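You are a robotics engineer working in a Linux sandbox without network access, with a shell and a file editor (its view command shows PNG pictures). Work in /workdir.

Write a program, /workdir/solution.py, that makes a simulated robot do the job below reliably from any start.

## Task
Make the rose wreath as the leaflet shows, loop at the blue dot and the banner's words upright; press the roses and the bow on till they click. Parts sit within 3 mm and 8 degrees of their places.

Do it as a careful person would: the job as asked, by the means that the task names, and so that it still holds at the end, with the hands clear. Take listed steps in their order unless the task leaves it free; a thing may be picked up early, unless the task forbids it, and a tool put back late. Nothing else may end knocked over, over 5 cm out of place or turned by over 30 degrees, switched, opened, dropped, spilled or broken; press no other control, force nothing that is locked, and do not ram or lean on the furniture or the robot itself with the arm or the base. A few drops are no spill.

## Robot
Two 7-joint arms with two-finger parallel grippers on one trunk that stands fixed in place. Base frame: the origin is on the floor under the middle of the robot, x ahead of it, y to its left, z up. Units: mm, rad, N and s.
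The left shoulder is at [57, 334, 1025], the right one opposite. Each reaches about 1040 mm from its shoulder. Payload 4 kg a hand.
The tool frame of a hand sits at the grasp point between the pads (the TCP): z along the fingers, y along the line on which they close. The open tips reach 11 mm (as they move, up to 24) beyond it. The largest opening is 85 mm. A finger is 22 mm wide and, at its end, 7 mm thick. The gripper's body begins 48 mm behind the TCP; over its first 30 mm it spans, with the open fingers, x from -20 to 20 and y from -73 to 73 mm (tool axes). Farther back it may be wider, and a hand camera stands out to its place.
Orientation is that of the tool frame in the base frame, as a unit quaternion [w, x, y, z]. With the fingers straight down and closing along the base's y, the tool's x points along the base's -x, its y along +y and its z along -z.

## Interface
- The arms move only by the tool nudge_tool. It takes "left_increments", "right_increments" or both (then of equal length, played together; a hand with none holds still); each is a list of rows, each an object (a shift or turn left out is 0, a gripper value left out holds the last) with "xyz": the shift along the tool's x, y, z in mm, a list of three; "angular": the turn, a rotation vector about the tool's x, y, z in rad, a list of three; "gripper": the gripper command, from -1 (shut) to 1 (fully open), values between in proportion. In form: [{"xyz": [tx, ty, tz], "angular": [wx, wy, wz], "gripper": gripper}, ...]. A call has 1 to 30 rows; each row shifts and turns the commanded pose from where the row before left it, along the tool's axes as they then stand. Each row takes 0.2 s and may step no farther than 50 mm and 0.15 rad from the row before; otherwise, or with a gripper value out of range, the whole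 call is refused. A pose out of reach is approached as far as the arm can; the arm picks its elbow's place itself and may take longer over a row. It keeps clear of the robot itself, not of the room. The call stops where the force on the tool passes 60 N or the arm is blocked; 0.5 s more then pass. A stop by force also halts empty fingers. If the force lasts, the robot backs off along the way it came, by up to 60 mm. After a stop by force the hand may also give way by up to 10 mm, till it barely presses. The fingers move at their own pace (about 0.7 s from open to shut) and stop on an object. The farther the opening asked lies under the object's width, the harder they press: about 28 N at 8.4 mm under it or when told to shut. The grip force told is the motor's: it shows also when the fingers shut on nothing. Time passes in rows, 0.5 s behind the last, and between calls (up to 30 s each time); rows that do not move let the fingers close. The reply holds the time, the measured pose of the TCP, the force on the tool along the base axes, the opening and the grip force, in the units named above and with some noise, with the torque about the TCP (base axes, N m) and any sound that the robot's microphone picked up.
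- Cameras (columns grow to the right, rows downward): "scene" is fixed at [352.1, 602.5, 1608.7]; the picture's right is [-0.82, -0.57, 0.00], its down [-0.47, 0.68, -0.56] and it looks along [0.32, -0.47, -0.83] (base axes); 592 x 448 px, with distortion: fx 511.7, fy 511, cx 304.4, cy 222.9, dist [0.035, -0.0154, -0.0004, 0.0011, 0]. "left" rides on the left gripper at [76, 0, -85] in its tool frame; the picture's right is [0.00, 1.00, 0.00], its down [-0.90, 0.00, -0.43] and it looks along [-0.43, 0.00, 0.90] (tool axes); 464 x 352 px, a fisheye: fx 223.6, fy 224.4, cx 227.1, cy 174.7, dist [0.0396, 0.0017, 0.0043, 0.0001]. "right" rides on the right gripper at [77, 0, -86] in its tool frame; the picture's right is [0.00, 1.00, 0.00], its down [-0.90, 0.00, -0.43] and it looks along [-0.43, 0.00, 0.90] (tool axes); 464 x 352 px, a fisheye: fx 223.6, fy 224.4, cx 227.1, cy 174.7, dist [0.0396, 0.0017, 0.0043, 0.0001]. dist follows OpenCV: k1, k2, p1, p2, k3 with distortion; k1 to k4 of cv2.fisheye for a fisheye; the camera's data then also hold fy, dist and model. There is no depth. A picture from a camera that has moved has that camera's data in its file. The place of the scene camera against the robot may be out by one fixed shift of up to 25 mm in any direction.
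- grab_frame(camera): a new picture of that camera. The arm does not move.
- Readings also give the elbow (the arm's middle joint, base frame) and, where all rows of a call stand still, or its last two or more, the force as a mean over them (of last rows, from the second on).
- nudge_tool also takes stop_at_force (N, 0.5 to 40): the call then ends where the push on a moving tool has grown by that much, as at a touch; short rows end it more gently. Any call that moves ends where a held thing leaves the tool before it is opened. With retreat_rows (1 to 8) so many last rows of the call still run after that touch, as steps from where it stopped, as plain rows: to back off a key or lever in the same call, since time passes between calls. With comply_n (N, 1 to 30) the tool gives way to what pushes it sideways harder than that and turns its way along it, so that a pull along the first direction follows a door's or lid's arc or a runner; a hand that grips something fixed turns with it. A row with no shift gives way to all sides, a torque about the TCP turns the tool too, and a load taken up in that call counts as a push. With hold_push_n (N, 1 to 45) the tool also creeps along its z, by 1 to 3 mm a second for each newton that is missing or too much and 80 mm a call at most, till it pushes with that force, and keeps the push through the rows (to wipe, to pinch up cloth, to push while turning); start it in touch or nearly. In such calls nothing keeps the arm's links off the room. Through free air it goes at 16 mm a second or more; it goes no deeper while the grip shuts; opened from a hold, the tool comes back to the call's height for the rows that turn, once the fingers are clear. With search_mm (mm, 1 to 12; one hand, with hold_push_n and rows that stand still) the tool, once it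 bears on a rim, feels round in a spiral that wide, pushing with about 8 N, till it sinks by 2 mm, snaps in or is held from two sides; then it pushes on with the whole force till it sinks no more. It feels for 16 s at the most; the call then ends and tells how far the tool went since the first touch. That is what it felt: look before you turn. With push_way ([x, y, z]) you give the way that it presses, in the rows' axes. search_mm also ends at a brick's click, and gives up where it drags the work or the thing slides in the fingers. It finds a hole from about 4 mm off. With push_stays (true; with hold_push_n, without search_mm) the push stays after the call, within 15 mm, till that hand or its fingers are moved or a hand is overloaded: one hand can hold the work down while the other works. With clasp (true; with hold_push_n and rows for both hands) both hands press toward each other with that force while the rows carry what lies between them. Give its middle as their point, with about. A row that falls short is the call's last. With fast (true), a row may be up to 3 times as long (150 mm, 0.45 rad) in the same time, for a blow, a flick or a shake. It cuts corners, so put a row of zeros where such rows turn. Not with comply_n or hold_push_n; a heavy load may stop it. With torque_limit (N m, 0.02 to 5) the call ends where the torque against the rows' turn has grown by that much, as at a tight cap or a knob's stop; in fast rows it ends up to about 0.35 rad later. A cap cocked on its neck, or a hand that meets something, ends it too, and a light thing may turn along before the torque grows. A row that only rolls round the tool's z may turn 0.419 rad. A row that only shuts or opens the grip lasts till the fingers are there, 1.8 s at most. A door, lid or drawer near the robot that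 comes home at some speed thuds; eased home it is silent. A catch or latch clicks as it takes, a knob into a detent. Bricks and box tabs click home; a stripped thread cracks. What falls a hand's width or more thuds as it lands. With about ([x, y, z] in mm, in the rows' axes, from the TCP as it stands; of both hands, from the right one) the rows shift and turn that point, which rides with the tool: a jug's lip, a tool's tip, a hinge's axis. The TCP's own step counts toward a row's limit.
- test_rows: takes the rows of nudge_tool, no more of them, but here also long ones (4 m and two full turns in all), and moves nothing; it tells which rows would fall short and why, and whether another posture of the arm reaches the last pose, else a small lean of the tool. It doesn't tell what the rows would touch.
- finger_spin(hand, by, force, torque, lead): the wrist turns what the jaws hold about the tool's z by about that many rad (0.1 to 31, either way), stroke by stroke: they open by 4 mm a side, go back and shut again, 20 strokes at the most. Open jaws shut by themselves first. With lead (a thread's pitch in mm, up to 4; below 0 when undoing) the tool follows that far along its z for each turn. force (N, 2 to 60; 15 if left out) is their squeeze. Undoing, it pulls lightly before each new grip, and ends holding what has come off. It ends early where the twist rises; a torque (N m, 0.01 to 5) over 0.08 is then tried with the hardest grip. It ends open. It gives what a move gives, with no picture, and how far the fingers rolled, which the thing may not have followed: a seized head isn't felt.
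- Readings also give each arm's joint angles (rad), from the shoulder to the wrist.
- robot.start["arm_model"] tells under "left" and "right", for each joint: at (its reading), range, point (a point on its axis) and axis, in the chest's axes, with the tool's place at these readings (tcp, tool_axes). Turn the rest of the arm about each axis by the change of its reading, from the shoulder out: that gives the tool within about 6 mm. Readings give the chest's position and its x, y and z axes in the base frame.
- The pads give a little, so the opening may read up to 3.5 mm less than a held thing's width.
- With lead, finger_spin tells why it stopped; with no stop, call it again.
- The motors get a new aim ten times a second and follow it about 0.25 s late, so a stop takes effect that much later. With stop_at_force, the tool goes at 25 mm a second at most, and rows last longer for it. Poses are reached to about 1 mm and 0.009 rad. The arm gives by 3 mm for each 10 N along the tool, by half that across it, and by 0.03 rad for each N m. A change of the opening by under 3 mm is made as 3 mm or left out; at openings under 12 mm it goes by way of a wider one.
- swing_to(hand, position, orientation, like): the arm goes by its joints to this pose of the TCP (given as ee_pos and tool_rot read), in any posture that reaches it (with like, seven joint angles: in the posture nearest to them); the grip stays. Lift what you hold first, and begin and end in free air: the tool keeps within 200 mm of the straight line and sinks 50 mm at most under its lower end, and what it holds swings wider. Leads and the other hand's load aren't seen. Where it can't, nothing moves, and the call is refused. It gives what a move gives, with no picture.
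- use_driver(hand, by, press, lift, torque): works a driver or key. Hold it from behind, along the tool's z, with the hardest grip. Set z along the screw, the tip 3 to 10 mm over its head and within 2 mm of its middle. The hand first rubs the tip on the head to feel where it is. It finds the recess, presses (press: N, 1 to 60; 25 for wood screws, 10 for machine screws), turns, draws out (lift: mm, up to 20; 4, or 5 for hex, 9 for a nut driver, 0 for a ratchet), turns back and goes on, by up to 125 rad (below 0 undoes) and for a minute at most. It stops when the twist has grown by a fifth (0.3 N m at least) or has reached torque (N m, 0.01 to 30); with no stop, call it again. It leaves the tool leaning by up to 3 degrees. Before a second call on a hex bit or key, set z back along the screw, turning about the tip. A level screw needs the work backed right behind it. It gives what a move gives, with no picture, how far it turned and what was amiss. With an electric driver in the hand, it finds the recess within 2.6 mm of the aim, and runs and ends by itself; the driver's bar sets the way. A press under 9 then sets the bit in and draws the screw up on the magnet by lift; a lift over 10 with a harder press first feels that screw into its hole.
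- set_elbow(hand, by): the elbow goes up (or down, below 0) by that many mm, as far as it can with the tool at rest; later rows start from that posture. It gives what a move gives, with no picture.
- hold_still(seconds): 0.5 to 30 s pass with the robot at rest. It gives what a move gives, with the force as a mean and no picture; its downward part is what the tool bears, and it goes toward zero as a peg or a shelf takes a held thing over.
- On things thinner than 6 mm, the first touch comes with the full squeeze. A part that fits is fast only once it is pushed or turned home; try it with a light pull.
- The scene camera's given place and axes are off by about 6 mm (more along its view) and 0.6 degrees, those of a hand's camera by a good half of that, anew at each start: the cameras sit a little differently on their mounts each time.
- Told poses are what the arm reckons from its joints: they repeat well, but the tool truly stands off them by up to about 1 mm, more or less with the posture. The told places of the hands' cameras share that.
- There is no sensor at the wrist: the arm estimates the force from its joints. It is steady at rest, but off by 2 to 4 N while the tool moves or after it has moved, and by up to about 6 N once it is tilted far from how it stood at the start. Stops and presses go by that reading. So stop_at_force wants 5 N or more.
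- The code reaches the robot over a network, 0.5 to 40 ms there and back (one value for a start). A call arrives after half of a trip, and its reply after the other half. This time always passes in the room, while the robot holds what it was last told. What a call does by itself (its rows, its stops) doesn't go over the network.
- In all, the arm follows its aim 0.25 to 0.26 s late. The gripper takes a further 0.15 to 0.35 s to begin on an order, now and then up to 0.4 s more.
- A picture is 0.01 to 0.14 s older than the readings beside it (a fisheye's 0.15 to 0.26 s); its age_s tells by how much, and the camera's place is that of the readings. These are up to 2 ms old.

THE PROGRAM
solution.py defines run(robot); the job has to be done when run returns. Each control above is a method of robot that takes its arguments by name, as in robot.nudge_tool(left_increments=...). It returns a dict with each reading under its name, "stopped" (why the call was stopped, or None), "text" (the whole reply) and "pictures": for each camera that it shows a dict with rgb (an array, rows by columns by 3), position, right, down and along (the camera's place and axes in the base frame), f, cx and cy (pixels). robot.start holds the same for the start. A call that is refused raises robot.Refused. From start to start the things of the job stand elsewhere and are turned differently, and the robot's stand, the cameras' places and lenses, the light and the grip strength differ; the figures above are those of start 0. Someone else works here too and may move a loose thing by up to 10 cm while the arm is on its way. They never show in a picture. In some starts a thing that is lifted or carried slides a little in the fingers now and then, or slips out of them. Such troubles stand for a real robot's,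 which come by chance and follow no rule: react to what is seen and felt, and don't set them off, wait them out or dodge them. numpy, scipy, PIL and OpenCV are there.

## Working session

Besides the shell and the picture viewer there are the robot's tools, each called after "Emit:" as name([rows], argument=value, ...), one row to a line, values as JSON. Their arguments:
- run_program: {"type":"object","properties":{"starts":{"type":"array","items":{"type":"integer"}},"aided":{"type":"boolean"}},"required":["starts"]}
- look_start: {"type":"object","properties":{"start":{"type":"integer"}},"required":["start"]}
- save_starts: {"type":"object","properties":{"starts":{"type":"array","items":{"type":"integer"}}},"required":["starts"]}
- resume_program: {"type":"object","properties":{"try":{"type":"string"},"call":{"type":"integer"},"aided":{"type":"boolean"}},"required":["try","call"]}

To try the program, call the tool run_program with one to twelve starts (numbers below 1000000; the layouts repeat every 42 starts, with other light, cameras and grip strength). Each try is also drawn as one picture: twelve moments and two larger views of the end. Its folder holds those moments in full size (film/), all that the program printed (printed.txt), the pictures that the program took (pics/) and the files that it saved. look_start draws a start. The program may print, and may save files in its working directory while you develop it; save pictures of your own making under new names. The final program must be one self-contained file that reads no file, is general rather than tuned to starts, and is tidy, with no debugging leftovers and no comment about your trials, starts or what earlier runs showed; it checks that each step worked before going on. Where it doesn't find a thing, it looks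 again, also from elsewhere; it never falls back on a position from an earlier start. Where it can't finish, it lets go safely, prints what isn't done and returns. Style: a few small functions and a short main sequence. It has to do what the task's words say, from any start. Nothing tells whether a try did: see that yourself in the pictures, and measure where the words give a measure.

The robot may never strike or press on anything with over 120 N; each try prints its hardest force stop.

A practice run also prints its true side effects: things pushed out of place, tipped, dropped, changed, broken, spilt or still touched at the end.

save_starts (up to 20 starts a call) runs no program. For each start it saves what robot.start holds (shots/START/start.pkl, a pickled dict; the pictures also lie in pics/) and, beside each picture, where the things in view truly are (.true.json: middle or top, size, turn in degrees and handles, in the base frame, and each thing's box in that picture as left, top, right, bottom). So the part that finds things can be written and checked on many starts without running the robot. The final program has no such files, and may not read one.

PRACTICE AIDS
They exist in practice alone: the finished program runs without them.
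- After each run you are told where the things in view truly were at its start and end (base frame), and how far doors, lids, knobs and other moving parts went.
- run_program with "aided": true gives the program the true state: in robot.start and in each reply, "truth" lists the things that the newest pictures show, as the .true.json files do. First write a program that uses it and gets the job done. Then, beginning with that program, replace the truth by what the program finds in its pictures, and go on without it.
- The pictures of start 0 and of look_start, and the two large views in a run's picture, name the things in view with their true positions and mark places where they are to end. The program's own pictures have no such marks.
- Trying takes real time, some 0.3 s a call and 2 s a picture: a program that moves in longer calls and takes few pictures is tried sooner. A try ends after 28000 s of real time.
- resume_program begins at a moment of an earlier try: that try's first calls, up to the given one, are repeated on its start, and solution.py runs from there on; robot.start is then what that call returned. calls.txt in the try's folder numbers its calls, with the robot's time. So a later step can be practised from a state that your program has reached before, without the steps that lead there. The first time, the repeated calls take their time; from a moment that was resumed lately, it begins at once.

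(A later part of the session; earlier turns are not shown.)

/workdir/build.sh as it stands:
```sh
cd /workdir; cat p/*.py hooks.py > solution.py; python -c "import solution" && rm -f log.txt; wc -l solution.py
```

```bash
cd /workdir && sed -n 1,330p p/7_job.py
```

```text
# ---------------------------------------------------------------- the job

class Bench:
    """The two arms and what is known of the hoop."""

    def __init__(self, robot):
        self.skyline = Skyline()
        self.arms = self.left, self.right = Arm(robot, 'left', self.skyline), Arm(robot, 'right', self.skyline)
        self.hoop, self.active, self.home, self.overview, self.drawn_to = None, None, None, [], 0
        self.done, self.clutter, self.bumps, self.beneath = [], [], [], []
        self.dice = np.random.default_rng(0)

    def use(self, arm):
        if self.active not in (None, arm):
            self.active.park()
        self.active = arm
        return arm

    def centre(self):
        return np.r_[self.hoop[:2], HOOP_TOP]

    def tip(self, peg):
        return carry(hoop_pose(self.hoop), PEG_CIRCLE * unit(40. * peg) + PEG_TOP * UP)

    def known(self):
        """The parts on the wreath, and any that lies under the part being fetched, with their poses."""
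        return [(kind, place_of(self.hoop, kind, peg)) for kind, peg in self.done] + self.beneath

    def without_done(self, view):
        view.ignore('blue', self.tip(0) + lathe((DOT, HOOP_TOP - PEG_TOP)))
        for kind, pose in self.known():
            view.disregard(kind, pose)
        return view

    def blooms(self):
        """The tops of the roses that are on the wreath."""
        return [carry(place_of(self.hoop, kind, peg), kind.top * UP) for kind, peg in self.done if kind.top]

    def waiting(self):
        """The parts that are still to be put on, with the poses at which they were sighted."""
        to_come = [kind for kind, _ in STEPS[len(self.done) + 1:]]
        return [(kind, lead) for arm in self.arms for kind, leads in arm.leads.items()
                for lead in [lead for lead in leads if lead[2, 3] > TABLE][:to_come.count(kind)]]

    def obstacles(self, near):
        """Points on the known things round a place."""
        points = [self.centre() + radius * unit(np.arange(0, 360, 5.)) for radius in np.linspace(HOOP_IN, HOOP_OUT, 5)]
        points += [self.tip(peg) + lathe((3, 0), (3, -9))[::3] for peg in range(9) if apart(self.tip(peg), near) > 5]
        points += [carry(pose, kind.points) for kind, pose in self.known()]
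        points += [carry(lead, kind.points) for kind, lead in self.waiting() if apart(lead[:3, 3], near) > 35]
        points = np.concatenate(points + self.clutter + self.bumps)
        return points[apart(points, near) < 90]


def find_hoop(bench):
    """Finds the hoop from high up with both cameras."""
    for x, y in ((520, 300), (560, 220), (480, 260)):
        for arm in bench.arms:
            arm.swing(x, y)
        bench.overview = [arm.look() for arm in bench.arms]
        bench.hoop, score = spot_hoop(bench.overview)
        if score > .18:
            bench.home = bench.centre()
            for arm, view in zip(bench.arms, bench.overview):
                arm.gains = white_balance([view], bench.hoop)
                bench.skyline.carve(view.correct(arm.error, arm.gains))
                arm.park()
            return
    raise Trouble('the hoop is not to be seen')


def calibrate(bench, arm):
    """Learns the camera's mount and colour cast from pictures of the bare hoop."""
    bench.use(arm)
    stations = (40, 250, 0), (40, 175, .3), (130, 175, -.3), (130, 240, .3), (220, 240, -.3), (220, 175, .3), (265, 175, -.2)
    for least in (150, 120, 50):
        toward = heading_of(bench.centre() - SHOULDER[arm.side])
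        views = [arm.look_at(bench.centre(), distance, toward + arm.sign * roll, aside) for roll, distance, aside in stations]
        views = list(filter(None, views))
        x, agreeing = fit_hoop(views, spot_hoop(views[:1])[0], (12, 6, 3, 1.5), calibrate=True)
        if agreeing > least * len(stations):
            bench.hoop, arm.error, arm.gains = x[:3], x[3:], white_balance(views, x)
            return
        relocate_hoop(bench, arm)
    raise Trouble(f'the {arm.side} camera does not show the hoop well')


def relocate_hoop(bench, arm):
    """Looks for the hoop afresh, from well above."""
    for distance, back in ((290, 0), (260, 50), (320, 100), (230, -50)):
        view = arm.look_at(bench.centre() - [back, 0, 0], distance)
        if view:
            hoop, agreeing = max((fit_hoop([view], guess, (9, 4, 2, 1.5)) for guess in (bench.hoop, spot_hoop([view])[0])), key=lambda found: found[1])
            if agreeing > 60:
                bench.hoop = hoop
                return view
    raise Trouble('the hoop is not to be seen')


def track_hoop(bench, view):
    """Takes the hoop's place from its edges; tells whether it was found."""
    hoop, agreeing = fit_hoop([view], bench.hoop, (4, 2, 1.5))
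    if agreeing >= 25:
        bench.hoop = hoop
    return agreeing >= 25


def free_peg(bench, view, kind, peg):
    """The tip of a peg, if it shows free to take that part."""
    base = 0 if kind.top or peg in (2, 7) else 7.5 if peg else DOT
    return spot_peg(view, bench.tip(peg), kind.seat - 1.5 * bool(kind.top), base)


def track_peg(bench, view, kind, peg):
    """Turns and shifts the hoop's pose so that it agrees with a peg as seen; tells whether that peg shows free."""
    tip = free_peg(bench, view, kind, peg)
    if tip is not None:
        bench.hoop[2] += .6 * wrapped(heading_of(tip - bench.centre()) - bench.hoop[2] - 40 * peg)
        bench.hoop[:2] += (tip - bench.tip(peg))[:2]
    return tip is not None


def room_to_pull(bench, views):
    """How far the hoop should come toward the robot for both hands to reach all of its pegs, and can over bare table."""
    wanted = bench.hoop[0] - min(620, 60 + np.sqrt(680 ** 2 - (abs(bench.hoop[1]) + 330) ** 2))
    rim = np.r_[bench.hoop[:2], TABLE] + (HOOP_OUT - 2) * unit(np.arange(130, 231, 5.))
    for pull in np.arange(25, wanted, 5):
        if np.max([view.sample(view.mask('table') * view.open, rim - [pull + 5, 0, 0]) for view in views], 0).mean() < .8:
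            return pull
    return wanted


def draw_hoop_near(bench):
    """Takes a hoop that lies too far off by its band and slides it toward the robot."""
    for _ in range(3):
        if bench.hoop[0] < bench.drawn_to + 25 or room_to_pull(bench, bench.overview) < 10:
            break
        arm = bench.use(bench.left if bench.hoop[1] > -30 else bench.right)
        pull = room_to_pull(bench, bench.overview + [relocate_hoop(bench, arm)])
        note('pull', pull)
        between_pegs = 180 + wrapped(bench.hoop[2] + 20 - 180, 40)
        at = np.r_[bench.hoop[:2], TABLE + 3.5 + tip_reach(45)] + PEG_CIRCLE * unit(between_pegs)
        tool = tool_pose(at, between_pegs - 180 + 90 * arm.sign)
        arm.grip(70)
        arm.travel(raised(tool, 60))
        if pull > 0 and arm.feel(tool, 8):
            arm.grip(38)
            if arm.holding() and abs(arm.read('opening') - 43) < 3:
                arm.feel(frame([-pull, 0, 0]) @ tool, 15)
                bench.hoop[0] += arm.pose[0, 3] - at[0]
                bench.drawn_to = bench.hoop[0]
            arm.grip(70)
        arm.go(raised(arm.pose, 60), step=10)
        relocate_hoop(bench, arm)


def outline_of_board(views, about):
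    """The corners of the board on which the parts are laid out."""
    grid = level_grid(about - 230, about + 230, BOARD, 2.)
    labels, _ = ndimage.label(opened(overlay(views, 'board', grid), disc(7)) > .5)
    board = labels == 1 + np.bincount(labels[apart(grid, about) < 130], minlength=2)[1:].argmax()
    return cv2.boxPoints(cv2.minAreaRect(np.float32(grid[board][:, :2])))


def search(bench, arm, kind):
    """Yields places where a loose part may lie: from the last survey first, then from new ones."""
    side = bench.home + [10, 300 * arm.sign, 0]
    for spots in ([], [(-80, -70), (80, -70), (80, 90), (-80, 90)], [(0, -300), (-130, -180), (-130, 0), (0, 170), (130, 0), (100, -200)]):
        if spots:
            arm.grip(85)
            bench.beneath.clear()
            views = [arm.look_at(side + [x, y * arm.sign, 0], 250) for x, y in spots]
            arm.survey = [bench.without_done(view) for view in views if view]
            arm.leads = {}
            arm.board = outline_of_board(arm.survey, side)
        if not arm.survey:
            continue
        if not arm.leads:
            for other in (ROSES + [BOW] if arm is bench.right else [BANNER, LOOP, LEAF]):
                arm.leads[other] = [pose for pose in sightings(other, arm.survey, side - [0, 100 * arm.sign, 0], 420) if is_loose(bench, other, pose)]
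        while arm.leads[kind]:
            yield arm.leads[kind].pop(0)


def is_loose(bench, kind, pose):
    """Whether a pose is one for a part still to be put on: not among tall things, and not where a finished step is."""
    at = carry(pose, kind.contact)
    taken = [place_of(bench.hoop, done, peg)[:3, 3] for done, peg in bench.done if done.colours == kind.colours]
    return at[0] > 340 and bench.skyline.at(at) < 880 and all(apart(at, place) > 22 for place in taken)


class Hold:
    """A family of grips on a part: poses of the tool in its frame, how badly each grips, and how badly it suits the peg."""

    def __init__(self, gap, squeeze, options):
        self.gap, self.squeeze = gap, squeeze
        self.grips, self.loose, self.unsuited = map(np.array, zip(*options))


@cache
def holds_of(kind):
    """The usual way to hold a part, and other ways for one that has fallen."""
    def grip(spot, heading, tilt, lean=0, aside=0, depth=kind.depth, opening=kind.squeeze[-1] + 2):
        return spot @ tool_pose([0, 0, 0], heading, tilt, lean) @ frame([aside, 0, depth - tip_reach(opening)])

    tilts = range(-180, 180, 5) if kind in ROSES else range(-100, 101, 5)
    leans = np.arange(-4, 4.1) * kind.give[1] if kind.give[1] else [0]
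    usual = [(grip(frame(kind.contact), heading, tilt, lean), (lean / (kind.give[1] or 1)) ** 2, (tilt / kind.give[0]) ** 2)
             for heading, tilt, lean in product({*kind.headings, 180}, tilts, leans)]
    holds = [Hold(kind.gap, kind.squeeze, usual)]
    all_round = list(product((0, 180), range(-180, 180, 10), range(-20, 21, 10)))
    if kind is BOW:
        ends = frame(15.8 * UP) @ turn('z', 90)
        holds.append(Hold(74, [63.5, 54], [(grip(ends, *angles, opening=59), 2 + (angles[2] / 5) ** 2, np.inf) for angles in all_round]))
    if kind in (LEAF, LOOP):
        faces, beneath = frame(kind.middle * UP) @ turn('x', 90), frame(3.3 * UP) @ turn('x', 180) @ turn('z', 90 * (kind is LEAF))
        by_faces = [(grip(faces, *angles), 4 + (angles[2] / 8) ** 2, np.inf) for angles in all_round]
        by_corners = [(grip(beneath, heading, side * tilt, aside=-8.5 * side, depth=1), 2, np.inf)
                      for heading, side, tilt in product((0, 180), (-1, 1), range(15, 91, 5))]
        holds += [Hold(23, [0], [(pose, loose + 1.5, unsuited) for pose, loose, unsuited in usual]), Hold(20, [0], by_faces), Hold(26, [0], by_corners)]
    return holds


def squeezed(kind, held):
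    """How parts at these poses in the tool frame come to sit between the pads: in their middle, the bow also square to them."""
    held, across = held.copy(), held[:, :3, 1]
    contact = carry(held, kind.contact[None])[:, 0]
    contact[abs(held[:, 1, 2]) < .7, 1] = 0
    if kind is BOW:
        squaring = np.cross(across, [0, 1, 0]) * np.trunc(1.2 * across[:, 1:2])
        held[:, :3, :3] = Rotation.from_rotvec(squaring).as_matrix() @ held[:, :3, :3]
    held[:, :3, 3] = contact - held[:, :3, :3] @ kind.contact
    return held


def releases(held):
    """Orientations in which the tool can come down to the table, and the cost of each in setting held parts upright."""
    tools = np.array([tool_pose([0, 0, 0], 0, tilt, lean) for tilt in range(-70, 31, 4) for lean in range(-28, 29, 4)])
    left_over = np.degrees(np.arccos(np.clip(held[..., :3, 2] @ tools[:, 2, :3].T, -1, 1)))
    return tools, left_over / 4 + (180 - slant_of(tools)) ** 2 / 1000


def lowest_tip(tools, opening):
    return carry(tools, hand_points(opening)[:4])[..., 2].min(-1)


def tools_for(bench, arm, kind, goal, held):
    """The poses of the tool that bring a part to its goal, for each way it may be turned there and each way it is held; their costs.

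    Where the arm is too short, the part leans by a few degrees toward the shoulder.
    """
    tools = np.array([goal @ turn('z', heading) for heading in kind.headings])[:, None] @ np.linalg.inv(held)
    wrist, about = arm.wrist(tools).reshape(-1, 3) + 38 * UP, frame(goal[:3, 3])
    short = np.clip((np.linalg.norm(wrist, axis=1) - 712) / 5.5, 0, 5)
    leans = np.tile(np.eye(4), (len(short), 1, 1))
    leans[:, :3, :3] = Rotation.from_rotvec(short[:, None] * unit(heading_of(wrist) - 90), degrees=True).as_matrix()
    tools = about @ leans.reshape(tools.shape) @ np.linalg.inv(about) @ tools
    return tools, arm.strain(tools, kind.gap, bench.blooms(), goal[:3, 3]) + short.reshape(tools.shape[:2])


def weigh_grips(bench, arm, kind, hold, part, goal):
    """The likelier poses of the tool for one hold on a part, their costs, and how much of these is owed to things in the way."""
    tools = part @ hold.grips
    contact = carry(part, kind.contact)
    level = HOOP_TOP + 3 if apart(contact, bench.centre()) < 135 else BOARD
    floor = max(TABLE + .8, min(contact[2] - 2.5, level + 1.2))
    if kind is BOW and slant_of(part) < 35 and hold.gap == kind.gap:
        floor = contact[2] - kind.depth - .3  # over its tails
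    elif kind is BOW:
        floor = min(floor, carry(part, kind.points)[:, 2].min() + 1.5)
    lift = np.maximum(0, floor - np.minimum(lowest_tip(tools, hold.squeeze[-1]), lowest_tip(tools, hold.gap)))
    tools[:, :3, 3] -= tools[:, :3, 2] * lift[:, None]
    held = squeezed(kind, np.linalg.inv(tools) @ part)
    near = [carry(lead, other.top * UP) for other, lead in bench.waiting() if other.top and 30 < apart(lead[:3, 3], contact) < 140]
    costs = hold.loose + (2 * lift / kind.depth) ** 2 + arm.strain(tools, hold.gap, near + bench.blooms(), contact)
    costs += abs(arm.roll(tools) - arm.roll(arm.pose)) / 150 + 1e3 * (slant_of(tools) < 105)
    costs += releases(held)[1].min(1) if goal is None else hold.unsuited
    best = np.argsort(costs)[:300]
    hindrance = 3 * clash(tools[best], hold.gap, bench.obstacles(contact))
    return tools[best], costs[best] + hindrance + (0 if goal is None else tools_for(bench, arm, kind, goal, held[best])[1].min(0)), hindrance


def choose_grip(bench, arm, kind, part, goal, noise):
    """How to take a part so that it can be brought to its goal, or without one stood up: the cost, the hindrance, the tool's pose and the hold."""
    options = [(cost, hindrance, tool, hold) for hold in holds_of(kind)
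               for tool, cost, hindrance in zip(*weigh_grips(bench, arm, kind, hold, part, goal))]
    return min(options, key=lambda option: option[0] + noise * bench.dice.random())


def free_spot(bench, arm):
    """The emptiest place of the board."""
    side = bench.home + [0, 300 * arm.sign, 0]
    grid = level_grid(side - 200, side + 200, BOARD, 2.)
    bare = overlay(arm.survey + arm.close_up, 'board', grid) > .7
    room = 2 * ndimage.distance_transform_edt(bare)
    score = np.minimum(room, 45) - np.maximum(0, apart(grid, SHOULDER[arm.side]) - 560) / 10
    return grid[np.unravel_index(score.argmax(), score.shape)]


def floor_under(arm, at):
    inside = cv2.pointPolygonTest(arm.board, tuple(map(float, at[:2])), True)
    return BOARD if inside + np.clip(2 * (at[2] - 753), -5, 5) > -6.5 else TABLE


def rested(arm, kind, pose):
    """A nearly level pose made level, and put on the table or the board if it is about there."""
    if kind is LEAF and slant_of(pose) > 174:
        over = frame(7.4 * UP) @ turn('x', 180)
        return rested(arm, kind, pose @ over) @ over
    if slant_of(pose) > (15 if kind in ROSES else 6):
        return pose
    at = carry(pose, kind.contact) - kind.contact
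    floor = floor_under(arm, at)
    return frame([*at[:2], floor if at[2] < floor + (9 if kind in ROSES else 3.5) else at[2]]) @ turn('z', heading_of(pose[:3, 0]))


def recognise(bench, arm, kind, lead, wary):
    """Looks for a part near a lead, from more sides if it may not stand upright. Gives the views, its pose and the misfit."""
    views = [bench.without_done(view) for view in [arm.look_at(carry(lead, kind.contact), 185)] if view]
    near = [pose for pose in sightings(kind, views, lead[:3, 3], 130, 2.) if is_loose(bench, kind, pose)] if views else []
    if not near:
        return views, lead, np.inf
    part, misfit = fit(kind, views, min(near, key=lambda pose: apart(pose[:3, 3], lead[:3, 3])), (8, 8, 6, kind.rolls, 6, 20), (4, 3, 3, 2, 2))
    note('first', part, misfit)
    if misfit < .75 and (wary or misfit > .11 or slant_of(part) > 8) and kind is not BANNER:
        heading = arm.heading(arm.pose)
        more = [arm.look_at(carry(part, kind.middle), 165, heading + by, aside, -.35) for by, aside in ((90, .35), (180, 0), (270, -.35))]
        views += [bench.without_done(view) for view in more if view]
        part, misfit = identify(kind, views, part)
        if kind is LEAF and misfit > .2:
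```

```bash
cd /workdir && sed -n 331,800p p/7_job.py
```

```text
            (upper, lower), both = untangle(kind, views, part)
            note('untangle', upper, lower, both, misfit)
            if both < min(.25, .6 * misfit):
                bench.beneath.append((kind, lower))
                return [view.disregard(kind, lower) for view in views], upper, both
    if kind is BANNER and part[1, 0] > 0:
        part = part @ turn('z', 180)
    return views, part, misfit


def is_hemmed_in(bench, kind, part, hindrance):
    """Whether a fallen part is better slid clear before it is gripped; on the wreath that is a last resort."""
    fallen = slant_of(part) > 35 if kind.top else kind is not BANNER and carry(part, kind.contact)[2] < BOARD + 9.3
    on_wreath = HOOP_IN < apart(carry(part, kind.middle), bench.centre()) < HOOP_OUT
    return hindrance > 30 if on_wreath else fallen and hindrance > (12 if kind in ROSES else 4)


def examine(bench, arm, kind, lead, peg, attempt):
    """Looks at a part, at last from over its grip.

    Gives its pose, the tool's pose, the hold (None if it has to be dragged clear) and whether it can go straight to its peg.
    """
    arm.grip(kind.gap)
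    bench.beneath.clear()
    views, part, misfit = recognise(bench, arm, kind, lead, attempt > 0)
    bench.clutter, arm.close_up = [clutter_round(kind, views, part)] if len(views) > 1 else [], views
    hover, noise = None, attempt / 2
    for _ in range(4):
        if misfit > min(.3 + .03 * attempt, .45) * (.6 if kind is WHITE else 1):
            note('poor', part, misfit)
            return None
        cost, hindrance, tool, hold = choose_grip(bench, arm, kind, rested(arm, kind, part), place_of(bench.hoop, kind, peg), noise)
        direct = kind is BANNER or cost < 12 + 4 * attempt and slant_of(part) < (15 if kind in ROSES else 40)
        if not direct:
            cost, hindrance, tool, hold = choose_grip(bench, arm, kind, rested(arm, kind, part), None, noise)
        note('plan', kind.name, part, misfit, direct, cost, hindrance, hold.gap, arm.angles(tool))
        if (attempt % 4 < 3 or cost > 70) and is_hemmed_in(bench, kind, part, hindrance + max(0, cost - 50)):
            return part, tool, None, False
        if cost > 70:
            return None
        if hover is not None and np.linalg.norm((tool @ frame(-32 * UP) - hover)[:3, 3]) < 12 and angle_between(tool, hover) < 20:
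            return part, tool, hold, direct
        hover = tool @ frame(-32 * UP)
        arm.travel(hover, max(hover[2, 3] + 20, 850))
        views.append(bench.without_done(arm.look()))
        part, misfit = fit(kind, views, part, (5, 5, 8, kind.rolls, 6, 10))
        level = rested(arm, kind, part)
        if level is not part:
            part, misfit = fit(kind, views, level, (5, 5, .1 if level[2, 3] in (TABLE, BOARD) else 3, .2, .2, 10), (1.5, .7, .7))
        noise = 0
    return None


def finger_tips_on(bench, arm, spots):
    """The easiest pose in which the shut finger tips touch one of some spots from above; the first spot is preferred."""
    heading = arm.heading(arm.pose)
    tools = np.array([tool_pose(spot, heading + by, tilt) @ frame([-min(tilt, 8), 0, -tip_reach(0)])
                      for spot in spots for by in range(-180, 180, 15) for tilt in range(0, 31, 5)])
    costs = arm.strain(tools, 0, own=spots[0]) + abs(arm.roll(tools) - arm.roll(arm.pose)) / 60
    costs += 3 * clash(tools, 0, bench.obstacles(spots[0])) + np.repeat(apart(spots, spots[0]) / 3, len(tools) / len(spots))
    return tools[costs.argmin()]


def way_out(bench, arm, kind, part):
    """The shift that takes a part past the things round it to where there is most room for the fingers."""
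    points, contact = carry(part, kind.points), carry(part, kind.contact)
    filled = KDTree(np.concatenate([(points[span, None, :2] + points[span, :2]).reshape(-1, 2) / 2 for span, _ in kind.spans]))
    things = bench.obstacles(contact)

    def worth(way):
        rubbing = sum(max(0, 3 - filled.query((things - share * way)[:, :2])[0].min(initial=3)) for share in (.25, .5, .75, 1))
        over_edge = max(0, min(contact[0], arm.board[:, 0].min() + 15) - (contact + way)[0])
        room = apart(things, contact + way).min(initial=26 + kind.gap / 4)
        return room - 3 * rubbing - over_edge - 30 * (bench.skyline.at(points + way).max() > 830) - apart(way, 0) / 10

    return max((length * unit(heading) for length in (14, 28, 44) for heading in range(0, 360, 15)), key=worth)


def drag_clear(bench, arm, kind, part):
    """Slides a part out from among other things, under the shut finger tips."""
    bench.bumps.clear()
    points, middle, way = carry(part, kind.points), carry(part, kind.middle), way_out(bench, arm, kind, part)
    top = np.r_[middle[:2], points[apart(points, middle) < 14, 2].max()]
    tool = finger_tips_on(bench, arm, np.r_[[top], top + 8 * unit(np.arange(0, 360, 60.))])
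    note('drag', way, tool)
    arm.grip(0)
    arm.travel(raised(tool, 10))
    arm.feel(raised(tool, -1), 6, 2)
    arm.play([{}] * 3 + arm.rows(frame(way) @ arm.pose, 3), hold_push_n=6)
    note('dragged', arm.measured(), arm.read('force'))
    arm.play(arm.rows(raised(arm.pose, 35), 10))
    arm.pose = arm.measured()
    arm.leads[kind][0] = frame(way) @ part


def take(bench, arm, kind, part, tool, hold):
    """Grips a part and lifts it."""
    arm.gap = max(hold.gap, kind.gap)
    if hold.gap != kind.gap:
        arm.grip(hold.gap)
    arm.settle(tool @ frame(-25 * UP))
    if not arm.feel(tool, 8) and np.linalg.norm((arm.pose - tool)[:3, 3]) > 3:
        bench.bumps.append(carry(arm.measured(), box((0,), (-hold.gap / 2 - 4, hold.gap / 2 + 4), (tip_reach(hold.gap),))))
        raise Trouble(f'the fingers met something beside the {kind.name}')
    arm.pinch(hold.squeeze[0], hold.squeeze[-1])
    arm.held, arm.taken_from = squeezed(kind, np.linalg.inv(arm.measured()) @ part[None])[0], part
    arm.at_grip = arm.look() if kind in ROSES else None
    note('gripped', arm.read('opening'), arm.read('grasp_force'))
    arm.go(raised(arm.pose, 28), step=6)
    if not arm.holding():
        raise Trouble(f'the {kind.name} is not in the fingers')


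def look_in_hand(bench, arm, kind):
    """Takes a picture and checks in it how the part sits in the fingers."""
    view = bench.without_done(arm.look())
    if not arm.holding():
        raise Trouble(f'the {kind.name} has left the fingers')
    if kind in ROSES:
        moved, likeness = drift(arm.at_grip, view, view.pixels(carry(view.tool @ arm.held, 30 * UP)))
        note('drift', moved, likeness)
        if moved > 3.5 or likeness < .2:
            raise Trouble(f'the {kind.name} has slid in the fingers')
    else:
        seen, misfit = fit(kind, [view], view.tool @ arm.held, (3, .8, 1, 8, 6, 3) if kind is BOW else (2, 1.2, 1, 1.5, 3, 2))
        note('in hand', np.linalg.inv(view.tool @ arm.held) @ seen, misfit)
        if misfit > .45:
            raise Trouble(f'the {kind.name} has slid in the fingers')
        arm.held = np.linalg.inv(view.tool) @ seen
    view.disregard(kind, view.tool @ arm.held)
    return view


def vantage(bench, arm, kind, tool, peg):
    """A pose beside the tool's from which the camera looks down on the peg, past the held part, which stays over the table."""
    def slopes(points):
        return points[..., :2] / points[..., 2:]

    poses = np.array([frame(shift) @ tool for shift in level_grid((-90, -90), (91, 91), 0, 10).reshape(-1, 3)])
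    ray = bench.tip(peg) - carry(poses, CAMERA_AT[None])[:, 0]
    seen, hidden = slopes(ray @ tool[:3, :3]), slopes(np.r_[carry(arm.held, kind.points), hand_points(kind.gap)[:8]] - CAMERA_AT)
    blocked = (apart(seen[:, None], hidden).min(1) < .16) | (seen[:, 0] < -.5) | (seen[:, 0] > .15)
    costs = arm.strain(poses, kind.gap) + (8 * apart(ray, 0) / ray[:, 2]) ** 2 + 100 * blocked
    costs += np.maximum(0, min(bench.tip(peg)[0], arm.board[:, 0].min() + 15) - (poses @ arm.held)[:, 0, 3])
    return poses[(costs + apart(poses[:, :3, 3], tool[:3, 3]) / 20).argmin()]


def line_up(bench, arm, kind, peg):
    """Brings the part over its peg; gives the tool's pose with the part just on the peg's tip."""
    def over_tip():
        tools, costs = tools_for(bench, arm, kind, raised(place_of(bench.hoop, kind, peg), PEG_TOP - kind.seat), arm.held[None])
        return tools[(costs + abs(arm.roll(tools) - arm.roll(arm.pose)) / 150).argmin(), 0]

    for count in range(4):
        tool = over_tip()
        high = raised(tool, 38 if kind.top else 18)
        arm.travel(high if kind is BANNER else vantage(bench, arm, kind, high, peg), high[2, 3])
        view = look_in_hand(bench, arm, kind)
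        found = track_hoop(bench, view) or count
        if found and kind is not BANNER:
            found = track_peg(bench, view, kind, peg) or (count and not kind.top)
        if not found:
            relocate_hoop(bench, arm)
        elif apart(over_tip()[:3, 3], tool[:3, 3]) < 8:
            tool = over_tip()
            arm.travel(raised(tool, 8), high[2, 3])
            return tool
    raise Trouble(f'the {kind.name} could not be lined up with its peg')


def thread(arm, kind, tool):
    """Lowers the part onto its peg, trying round about where it lands on the tip."""
    hops = [np.zeros(3)] + [r * unit(a) for r, step in ((1.5, 60), (2.9, 30)) for a in range(0, 360, step)]
    for count, hop in enumerate(hops):
        arm.settle(frame(hop + 3 * UP) @ tool)
        over = arm.pose
        arm.play(arm.rows(raised(over, -6.5), 1.2) + [{}, {}])
        lag = arm.read('ee_pos')[2] - arm.pose[2, 3]
        note('probe', count, hop @ tool[:3, :3], lag, arm.read('force'), arm.read('grasp_force'))
        if not arm.holding():
            raise Trouble(f'the {kind.name} has left the fingers')
        if lag < 1.3:
            down = raised(over, kind.seat - PEG_TOP - 3 + (1.5 if kind.top else .3))
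            floor = TABLE + 1.5 if kind is BANNER else kind.seat + .7
            down = raised(down, max(0, floor - lowest_tip(down, kind.squeeze[-1])))
            arm.feel(down, 7, 2.5)
            note('seated', arm.read('ee_pos')[2] - down[2, 3], arm.read('force'))
            if arm.read('ee_pos')[2] - down[2, 3] < (3 if kind.top else 6):
                return
        arm.play(arm.rows(over, 4))
    raise Trouble(f'the {kind.name} does not go onto its peg')


def straighten(bench, arm, kind, peg):
    """Makes sure that the held part is round its peg, and turns it to where it has to point."""
    look_in_hand(bench, arm, kind)
    goal, part = place_of(bench.hoop, kind, peg), arm.measured() @ arm.held
    note('on peg', np.linalg.inv(goal) @ part)
    if apart(part[:3, 3], goal[:3, 3]) > 5 or slant_of(part) > 18:
        raise Trouble(f'the {kind.name} is not on its peg')
    twist = wrapped(heading_of(goal[:3, 0]) - heading_of(part[:3, 0]), kind.period)
    if kind in (LOOP, LEAF, BOW) and abs(twist) > 2:
        arm.play(arm.rows(frame(part[:3, 3]) @ turn('z', twist) @ frame(-part[:3, 3]) @ arm.pose))


def clings(arm, kind):
    """Whether a part has gone along with one of the opening fingers."""
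    view = arm.look()
    seen, misfit = fit(kind, [view], view.tool @ arm.held, (3, 8, 2, 4, 4, 15))
    note('clings', np.linalg.inv(view.tool) @ seen, misfit)
    return misfit < .3 and abs(carry(np.linalg.inv(view.tool) @ seen, kind.contact)[1]) > 5


def let_go(arm, kind, back=12):
    """Opens the fingers and draws back; a leaf that is caught on a finger is rocked loose first."""
    arm.grip(arm.gap)
    pose, tips = arm.pose, frame(tip_reach(kind.gap) * UP)
    for rock in (-20, 20, -28, 28):
        if kind is LEAF and slant_of(pose @ arm.held) < 18 and clings(arm, kind):
            arm.play(arm.rows(raised(pose @ tips @ turn('y', rock) @ np.linalg.inv(tips), 1)) + arm.rows(pose) + [{}])
        else:
            break
    arm.go(arm.pose @ frame(-back * UP), raised(arm.pose @ frame(-back * UP), 25), step=8)


def set_down(bench, arm, kind):
    """Puts the held part on a free place of the board, as nearly upright as the hand can turn it; the long banner where it was."""
    if kind is BANNER:
        tool = arm.taken_from @ np.linalg.inv(arm.held)
    else:
        tools, costs = releases(arm.held)
        tool = tools[costs.argmin()]
        tool = frame(-carry(tool @ arm.held, kind.middle)) @ tool
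        hand = carry(tool, hand_points(arm.gap))[:, 2]
        lowest = min(carry(tool @ arm.held, kind.points)[:, 2].min(), hand[:8].min() - 1, hand[8:].min() - 20)
        spot = free_spot(bench, arm) - lowest * UP
        tools = np.array([frame(spot) @ turn('z', heading) @ tool for heading in range(0, 360, 15)])
        goal = place_of(bench.hoop, *STEPS[len(bench.done)])
        askew = abs(wrapped(heading_of((tools @ arm.held)[:, :3, 0]) - heading_of(goal[:3, 0]), kind.period)) * (kind not in ROSES)
        tool = tools[(arm.strain(tools, arm.gap, bench.blooms()) + abs(arm.roll(tools) - arm.roll(arm.pose)) / 150 + askew / 30).argmin()]
    part = tool @ arm.held
    note('set down', part, arm.angles(tool))
    arm.travel(raised(tool, 12), tool[2, 3] + 62)
    arm.feel(raised(tool, -1.5), 8, 1.5)
    arm.leads[kind].insert(0, frame([*part[:2, 3], BOARD]))
    let_go(arm, kind, 12 if slant_of(part) < 20 else 60)


def back_off(bench, arm, kind):
    """Goes up with open fingers, or else puts down what is still in them."""
    if not arm.holding():
        arm.grip(max(arm.gap, arm.read('opening')))
    arm.play(arm.rows(raised(arm.pose, 25), 8))
    if arm.holding():
        set_down(bench, arm, kind)


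def press(bench, arm, kind, peg):
    """Presses the part down with the shut finger tips till it clicks, or is felt to be home."""
    arm.grip(0)
    tool = finger_tips_on(bench, arm, carry(place_of(bench.hoop, kind, peg), kind.top * UP[None]))
    arm.travel(raised(tool, 12), tool[2, 3] + 12)
    for depth in range(7, 38, 3):
        if arm.clicked or arm.read('force')[2] > 32:
            break
        arm.play(arm.rows(raised(tool, -depth), 2.5) + [{}])
        note('press', depth, arm.read('ee_pos')[2] - tool[2, 3], arm.read('force'), arm.clicked)
    home = arm.clicked or (arm.read('force')[2] > 28 and -4 < arm.read('ee_pos')[2] - tool[2, 3] < 0)
    arm.play(arm.rows(raised(tool, 15), 6))
    if not home:
        raise Trouble(f'the {kind.name} did not click')


def sits_right(bench, view, kind, peg):
    """Checks in a picture that the part sits on its peg as the leaflet shows."""
    goal = place_of(bench.hoop, kind, peg)
    seen, misfit = fit(kind, [view], raised(goal, 1.5 * bool(kind.top)), (4, 4, .1, 1, 1, 10))
    off = np.linalg.inv(goal) @ seen
    note('check', off, misfit)
    if kind.top and (misfit > .2 or apart(off[:3, 3], 0) > 2.5) and free_peg(bench, view, kind, peg) is not None:
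        return False
    if kind in ROSES:
        return misfit < .6 and apart(off[:3, 3], 0) < 7
    return misfit < .45 and apart(off[:3, 3], 0) < 5 and abs(heading_of(off[:3, 0])) < 5


def is_on(bench, arm, kind, peg):
    """Looks afresh whether the part has got onto its peg."""
    arm.grip(85)
    relocate_hoop(bench, arm)
    view = arm.look_at(bench.tip(peg), 165)
    if view is None:
        return False
    bench.without_done(view)
    track_hoop(bench, view)
    return sits_right(bench, view, kind, peg)


def fetch(bench, arm, kind, peg, attempt):
    """Finds a part and takes it up so that it can go on its peg; one that lies awkwardly is stood on the board first."""
    for count in range(6):
        found = next(filter(None, (examine(bench, arm, kind, lead, peg, attempt + count) for lead in search(bench, arm, kind))), None)
        if found is None:
            raise Trouble(f'no loose {kind.name} is to be seen')
        part, tool, hold, direct = found
        arm.leads[kind].insert(0, part)
        if hold is None:
            drag_clear(bench, arm, kind, part)
            continue
        take(bench, arm, kind, part, tool, hold)
        arm.leads[kind].pop(0)
        if direct:
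            return
        set_down(bench, arm, kind)
    raise Trouble(f'the {kind.name} could not be taken the right way round')


def place(bench, arm, kind, peg):
    """Puts the held part on its peg and lets it go."""
    thread(arm, kind, line_up(bench, arm, kind, peg))
    if not arm.clicked:
        straighten(bench, arm, kind, peg)
    let_go(arm, kind)
    if not sits_right(bench, bench.without_done(arm.look()), kind, peg) and not arm.clicked:
        raise Trouble(f'the {kind.name} does not sit right')


def put_on(bench, kind, peg):
    """Does one step of the leaflet, trying again where something goes wrong."""
    arm = bench.right if kind.top else bench.left
    arm.clicked = False
    for attempt in range(8):
        try:
            if attempt:
                back_off(bench, arm, kind)
            draw_hoop_near(bench)
            bench.use(arm)
            if not (attempt and is_on(bench, arm, kind, peg)):
                fetch(bench, arm, kind, peg, attempt)
                place(bench, arm, kind, peg)
            if kind.top:
                press(bench, arm, kind, peg)
            bench.done.append((kind, peg))
            bench.clutter, bench.bumps = [], []
            return
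        except Trouble as trouble:
            print(f'Peg {peg}: {trouble}.')
            if not arm.holding():
                arm.leads.get(kind, []).insert(0, frame([*arm.pose[:2, 3], TABLE]))
    with suppress(Trouble):
        back_off(bench, arm, kind)
    raise Trouble(f'the {kind.name} for peg {peg} could not be put on')
```

```bash
cd /workdir && sh build.sh && cp -r p p_048 && cat lg.sh st.py
```

```text
1569 solution.py
# lg.sh run 'step pattern' [nlines] : log of one step
grep -v " view \|hoop \[" /workdir/runs/$1/log.txt | sed -n "/===== $2/,\$p" | awk 'NR>1 && /=====/{exit} {print}' | cut -c1-${4:-150} | head -${3:-30}
import re,glob,sys
for f in sorted(glob.glob(f'/workdir/runs/{sys.argv[1]}*/log.txt'),key=lambda f:(f[14:17],int(re.search(r'start(\d+)',f)[1]))):
    o=[]; t=open(f).read()
    for blk in t.split('===== ')[1:]:
        p=re.findall(r'probe (\d+) \[(.*?)\]',blk); s=re.findall(r'seated (\S+)',blk); n=blk.count('gripped')
        o.append(blk[0]+(p[-1][0] if p else '-')+('(%s)'%s[-1] if s and abs(float(s[-1]))>1.5 else '')+'*'*(n-1)+'!'*blk.count('!!'))
    print(f[14:-8],*o,re.findall(r'end t (\d+)',t))
```

Emit:
run_program(starts=[26,18,19])

```text
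start 26: the program ran to its end; ended at 975 s after 566 calls; force stops 0; side effects: none; picture: runs/049_start26/film.png
truly, at the start (base frame, mm): wreath hoop middle [591.0, 10.0, 765.0], turned -95.0 degrees; greeting banner middle [677.0, 298.0, 769.0], turned -91.0 degrees; hanging loop middle [582.0, 210.0, 769.0], turned 179.0 degrees; leaf pair middle [469.0, 393.0, 768.0], turned -91.0 degrees; leaf pair middle [467.0, 301.0, 768.0], turned -91.0 degrees; leaf pair middle [466.0, 209.0, 768.0], turned -91.0 degrees; leaf pair middle [527.0, 392.0, 768.0], turned -91.0 degrees; leaf pair middle [525.0, 300.0, 768.0], turned -91.0 degrees; leaf pair middle [524.0, 208.0, 768.0], turned -91.0 degrees; leaf pair middle [585.0, 391.0, 768.0], turned -91.0 degrees; leaf pair middle [583.0, 299.0, 768.0], turned -91.0 degrees; wreath rose middle [585.0, -306.0, 774.0], turned -124.0 degrees; wreath rose middle [518.0, -224.0, 774.0], turned 147.0 degrees; wreath rose middle [701.0, -281.0, 774.0], turned 93.0 degrees; wreath rose middle [457.0, -361.0, 774.0], turned 179.0 degrees; wreath rose middle [594.0, -416.0, 774.0], turned 4.0 degrees
truly, at the end (base frame, mm): wreath hoop middle [592.0, 11.0, 765.0], turned -95.0 degrees; greeting banner middle [609.0, 10.0, 761.0], turned -95.0 degrees; hanging loop middle [704.0, 2.0, 765.0], turned -95.0 degrees; leaf pair middle [470.0, 392.0, 768.0], turned -90.0 degrees; leaf pair middle [616.0, 102.0, 767.0], turned -84.0 degrees; leaf pair middle [635.0, 265.0, 760.0], turned -57.0 degrees; leaf pair middle [668.0, 65.0, 767.0], turned -125.0 degrees; leaf pair middle [527.0, 299.0, 768.0], turned -91.0 degrees; leaf pair middle [527.0, 207.0, 768.0], turned -96.0 degrees; leaf pair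 middle [586.0, 391.0, 768.0], turned -90.0 degrees; leaf pair middle [585.0, 299.0, 768.0], turned -91.0 degrees; wreath rose middle [585.0, -306.0, 774.0], turned -124.0 degrees; wreath rose middle [518.0, -224.0, 774.0], turned 147.0 degrees; wreath rose middle [701.0, -281.0, 774.0], turned 93.0 degrees; wreath rose middle [457.0, -361.0, 774.0], turned 179.0 degrees; wreath rose middle [594.0, -416.0, 774.0], turned 4.0 degrees
Peg 0: the left arm was stopped: TEST DROP.
Peg 1: the leaf pair does not sit right.
Peg 2: the left arm was stopped: TEST DROP.
Peg 2: the fingers met something beside the leaf pair.
Peg 2: the leaf pair is not in the fingers.
Peg 3: the left arm was stopped: TEST DROP.
Peg 3: the left arm was stopped: stopped in row 4 (left hand): the held thing left the tool; the commanded pose is now the measured one.
Peg 3: the leaf pair is not in the fingers.
Peg 3: the left arm was stopped: stopped in row 4 (left hand): the held thing left the tool; the commanded pose is now the measured one.
Peg 3: the left arm was stopped: stopped in row 3 (left hand): the held thing left the tool; the commanded pose is now the measured one.
Peg 3: the left arm was stopped: stopped in row 3 (left hand): the held thing left the tool; the commanded pose is now the measured one.
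Peg 3: the fingers met something beside the leaf pair.
Peg 3: the left arm was stopped: stopped in row 4 (left hand): the held thing left the tool; the commanded pose is now the measured one.
Stopped: the leaf pair for peg 3 could not be put on.
Not done: leaf pair on peg 3, leaf pair on peg 4, leaf pair on peg 5, leaf pair on peg 6, leaf pair on peg 7, leaf pair on peg 8

start 18: the program ran to its end; ended at 1447 s after 827 calls; force stops 0; side effects: none; picture: runs/049_start18/film.png
truly, at the start (base frame, mm): wreath hoop middle [675.0, -77.0, 765.0], turned -92.0 degrees; greeting banner middle [735.0, 205.0, 769.0], turned -90.0 degrees; hanging loop middle [641.0, 116.0, 769.0], turned 180.0 degrees; leaf pair middle [525.0, 297.0, 768.0], turned -90.0 degrees; leaf pair middle [525.0, 205.0, 768.0], turned -90.0 degrees; leaf pair middle [525.0, 113.0, 768.0], turned -90.0 degrees; leaf pair middle [583.0, 297.0, 768.0], turned -90.0 degrees; leaf pair middle [583.0, 205.0, 768.0], turned -90.0 degrees; leaf pair middle [583.0, 113.0, 768.0], turned -90.0 degrees; leaf pair middle [641.0, 297.0, 768.0], turned -90.0 degrees; leaf pair middle [641.0, 205.0, 768.0], turned -90.0 degrees; wreath rose middle [646.0, -357.0, 774.0], turned -17.0 degrees; wreath rose middle [520.0, -312.0, 774.0], turned -158.0 degrees; wreath rose middle [819.0, -376.0, 765.0], turned 46.0 degrees; wreath rose middle [586.0, -521.0, 774.0], turned -140.0 degrees; wreath rose middle [670.0, -486.0, 774.0], turned -67.0 degrees
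truly, at the end (base frame, mm): wreath hoop middle [598.0, -76.0, 765.0], turned -92.0 degrees; greeting banner middle [614.0, -77.0, 761.0], turned -92.0 degrees; hanging loop middle [710.0, -81.0, 765.0], turned -92.0 degrees; leaf pair middle [618.0, 14.0, 767.0], turned -81.0 degrees; leaf pair middle [671.0, -20.0, 767.0], turned -122.0 degrees; leaf pair middle [666.0, -138.0, 767.0], turned -22.0 degrees; leaf pair middle [509.0, -105.0, 767.0], turned -142.0 degrees; leaf pair middle [555.0, 6.0, 767.0], turned -41.0 degrees; leaf pair middle [611.0, -168.0, 767.0], turned -62.0 degrees; leaf pair middle [512.0, -41.0, 767.0], turned 180.0 degrees; leaf pair middle [548.0, -155.0, 767.0], turned 78.0 degrees; wreath rose middle [646.0, -357.0, 774.0], turned -17.0 degrees; wreath rose middle [520.0, -312.0, 774.0], turned -158.0 degrees; wreath rose middle [819.0, -376.0, 765.0], turned 46.0 degrees; wreath rose middle [586.0, -521.0, 774.0], turned -140.0 degrees; wreath rose middle [670.0, -486.0, 774.0], turned -67.0 degrees
Peg 1: the left arm was stopped: TEST DROP.
Peg 1: the leaf pair is not in the fingers.
Peg 1: the leaf pair is not in the fingers.
Peg 1: the left arm was stopped: stopped in row 3 (left hand): the held thing left the tool; the commanded pose is now the measured one.
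Peg 2: the left arm was stopped: TEST DROP.
Peg 2: the left arm was stopped: stopped in row 3 (left hand): the held thing left the tool; the commanded pose is now the measured one.
Peg 3: the left arm was stopped: TEST DROP.
Peg 3: the left arm was stopped: stopped in row 3 (left hand): the held thing left the tool; the commanded pose is now the measured one.
Peg 5: the left arm was stopped: TEST DROP.
Peg 6: the left arm was stopped: TEST DROP.
Peg 6: the left arm was stopped: stopped in row 6 (left hand): the held thing left the tool; the commanded pose is now the measured one.
Peg 7: the left arm was stopped: TEST DROP.
Peg 8: the left arm was stopped: TEST DROP.

start 19: the program ran to its end; ended at 1069 s after 616 calls; force stops 0; side effects: none; picture: runs/049_start19/film.png
truly, at the start (base frame, mm): wreath hoop middle [623.0, -47.0, 765.0], turned -91.0 degrees; greeting banner middle [740.0, 244.0, 769.0], turned -93.0 degrees; hanging loop middle [641.0, 160.0, 769.0], turned 177.0 degrees; leaf pair middle [535.0, 348.0, 768.0], turned -93.0 degrees; leaf pair middle [530.0, 256.0, 768.0], turned -93.0 degrees; leaf pair middle [525.0, 164.0, 768.0], turned -93.0 degrees; leaf pair middle [593.0, 344.0, 768.0], turned -93.0 degrees; leaf pair middle [588.0, 252.0, 768.0], turned -93.0 degrees; leaf pair middle [583.0, 161.0, 768.0], turned -93.0 degrees; leaf pair middle [651.0, 341.0, 768.0], turned -93.0 degrees; leaf pair middle [646.0, 249.0, 768.0], turned -93.0 degrees; wreath rose middle [672.0, -344.0, 774.0], turned -65.0 degrees; wreath rose middle [543.0, -211.0, 774.0], turned -23.0 degrees; wreath rose middle [749.0, -362.0, 774.0], turned 30.0 degrees; wreath rose middle [562.0, -512.0, 765.0], turned -156.0 degrees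; wreath rose middle [595.0, -382.0, 774.0], turned 84.0 degrees
truly, at the end (base frame, mm): wreath hoop middle [553.0, -12.0, 765.0], turned -92.0 degrees; greeting banner middle [570.0, -12.0, 761.0], turned -92.0 degrees; hanging loop middle [665.0, -15.0, 765.0], turned -90.0 degrees; leaf pair middle [533.0, 351.0, 768.0], turned -93.0 degrees; leaf pair middle [528.0, 259.0, 768.0], turned -94.0 degrees; leaf pair middle [522.0, 168.0, 768.0], turned -94.0 degrees; leaf pair middle [614.0, 286.0, 760.0], turned -164.0 degrees; leaf pair middle [626.0, 45.0, 767.0], turned -121.0 degrees; leaf pair middle [580.0, 164.0, 768.0], turned -94.0 degrees; leaf pair middle [509.0, 70.0, 767.0], turned -41.0 degrees; leaf pair middle [572.0, 79.0, 767.0], turned 99.0 degrees; wreath rose middle [672.0, -344.0, 774.0], turned -65.0 degrees; wreath rose middle [543.0, -211.0, 774.0], turned -23.0 degrees; wreath rose middle [749.0, -362.0, 774.0], turned 30.0 degrees; wreath rose middle [562.0, -512.0, 765.0], turned -156.0 degrees; wreath rose middle [595.0, -382.0, 774.0], turned 84.0 degrees
Peg 0: the left arm was stopped: TEST DROP.
Peg 1: the left arm was stopped: TEST DROP.
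Peg 2: the left arm was stopped: TEST DROP.
Peg 3: the left arm was stopped: TEST DROP.
Peg 4: the left arm was stopped: TEST DROP.
Peg 4: the left arm was stopped: stopped in row 4 (left hand): the held thing left the tool; the commanded pose is now the measured one.
Peg 4: the left arm was stopped: stopped in row 4 (left hand): the held thing left the tool; the commanded pose is now the measured one.
Peg 4: the left arm was stopped: stopped in row 4 (left hand): the held thing left the tool; the commanded pose is now the measured one.
Peg 4: the left arm was stopped: stopped in row 4 (left hand): the held thing left the tool; the commanded pose is now the measured one.
Peg 4: the leaf pair is not in the fingers.
Peg 4: the left arm was stopped: stopped in row 3 (left hand): the held thing left the tool; the commanded pose is now the measured one.
Peg 4: the left arm was stopped: stopped in row 19 (left hand): the held thing left the tool; the commanded pose is now the measured one.
Stopped: the leaf pair for peg 4 could not be put on.
Not done: leaf pair on peg 4, leaf pair on peg 5, leaf pair on peg 6, leaf pair on peg 7, leaf pair on peg 8
```

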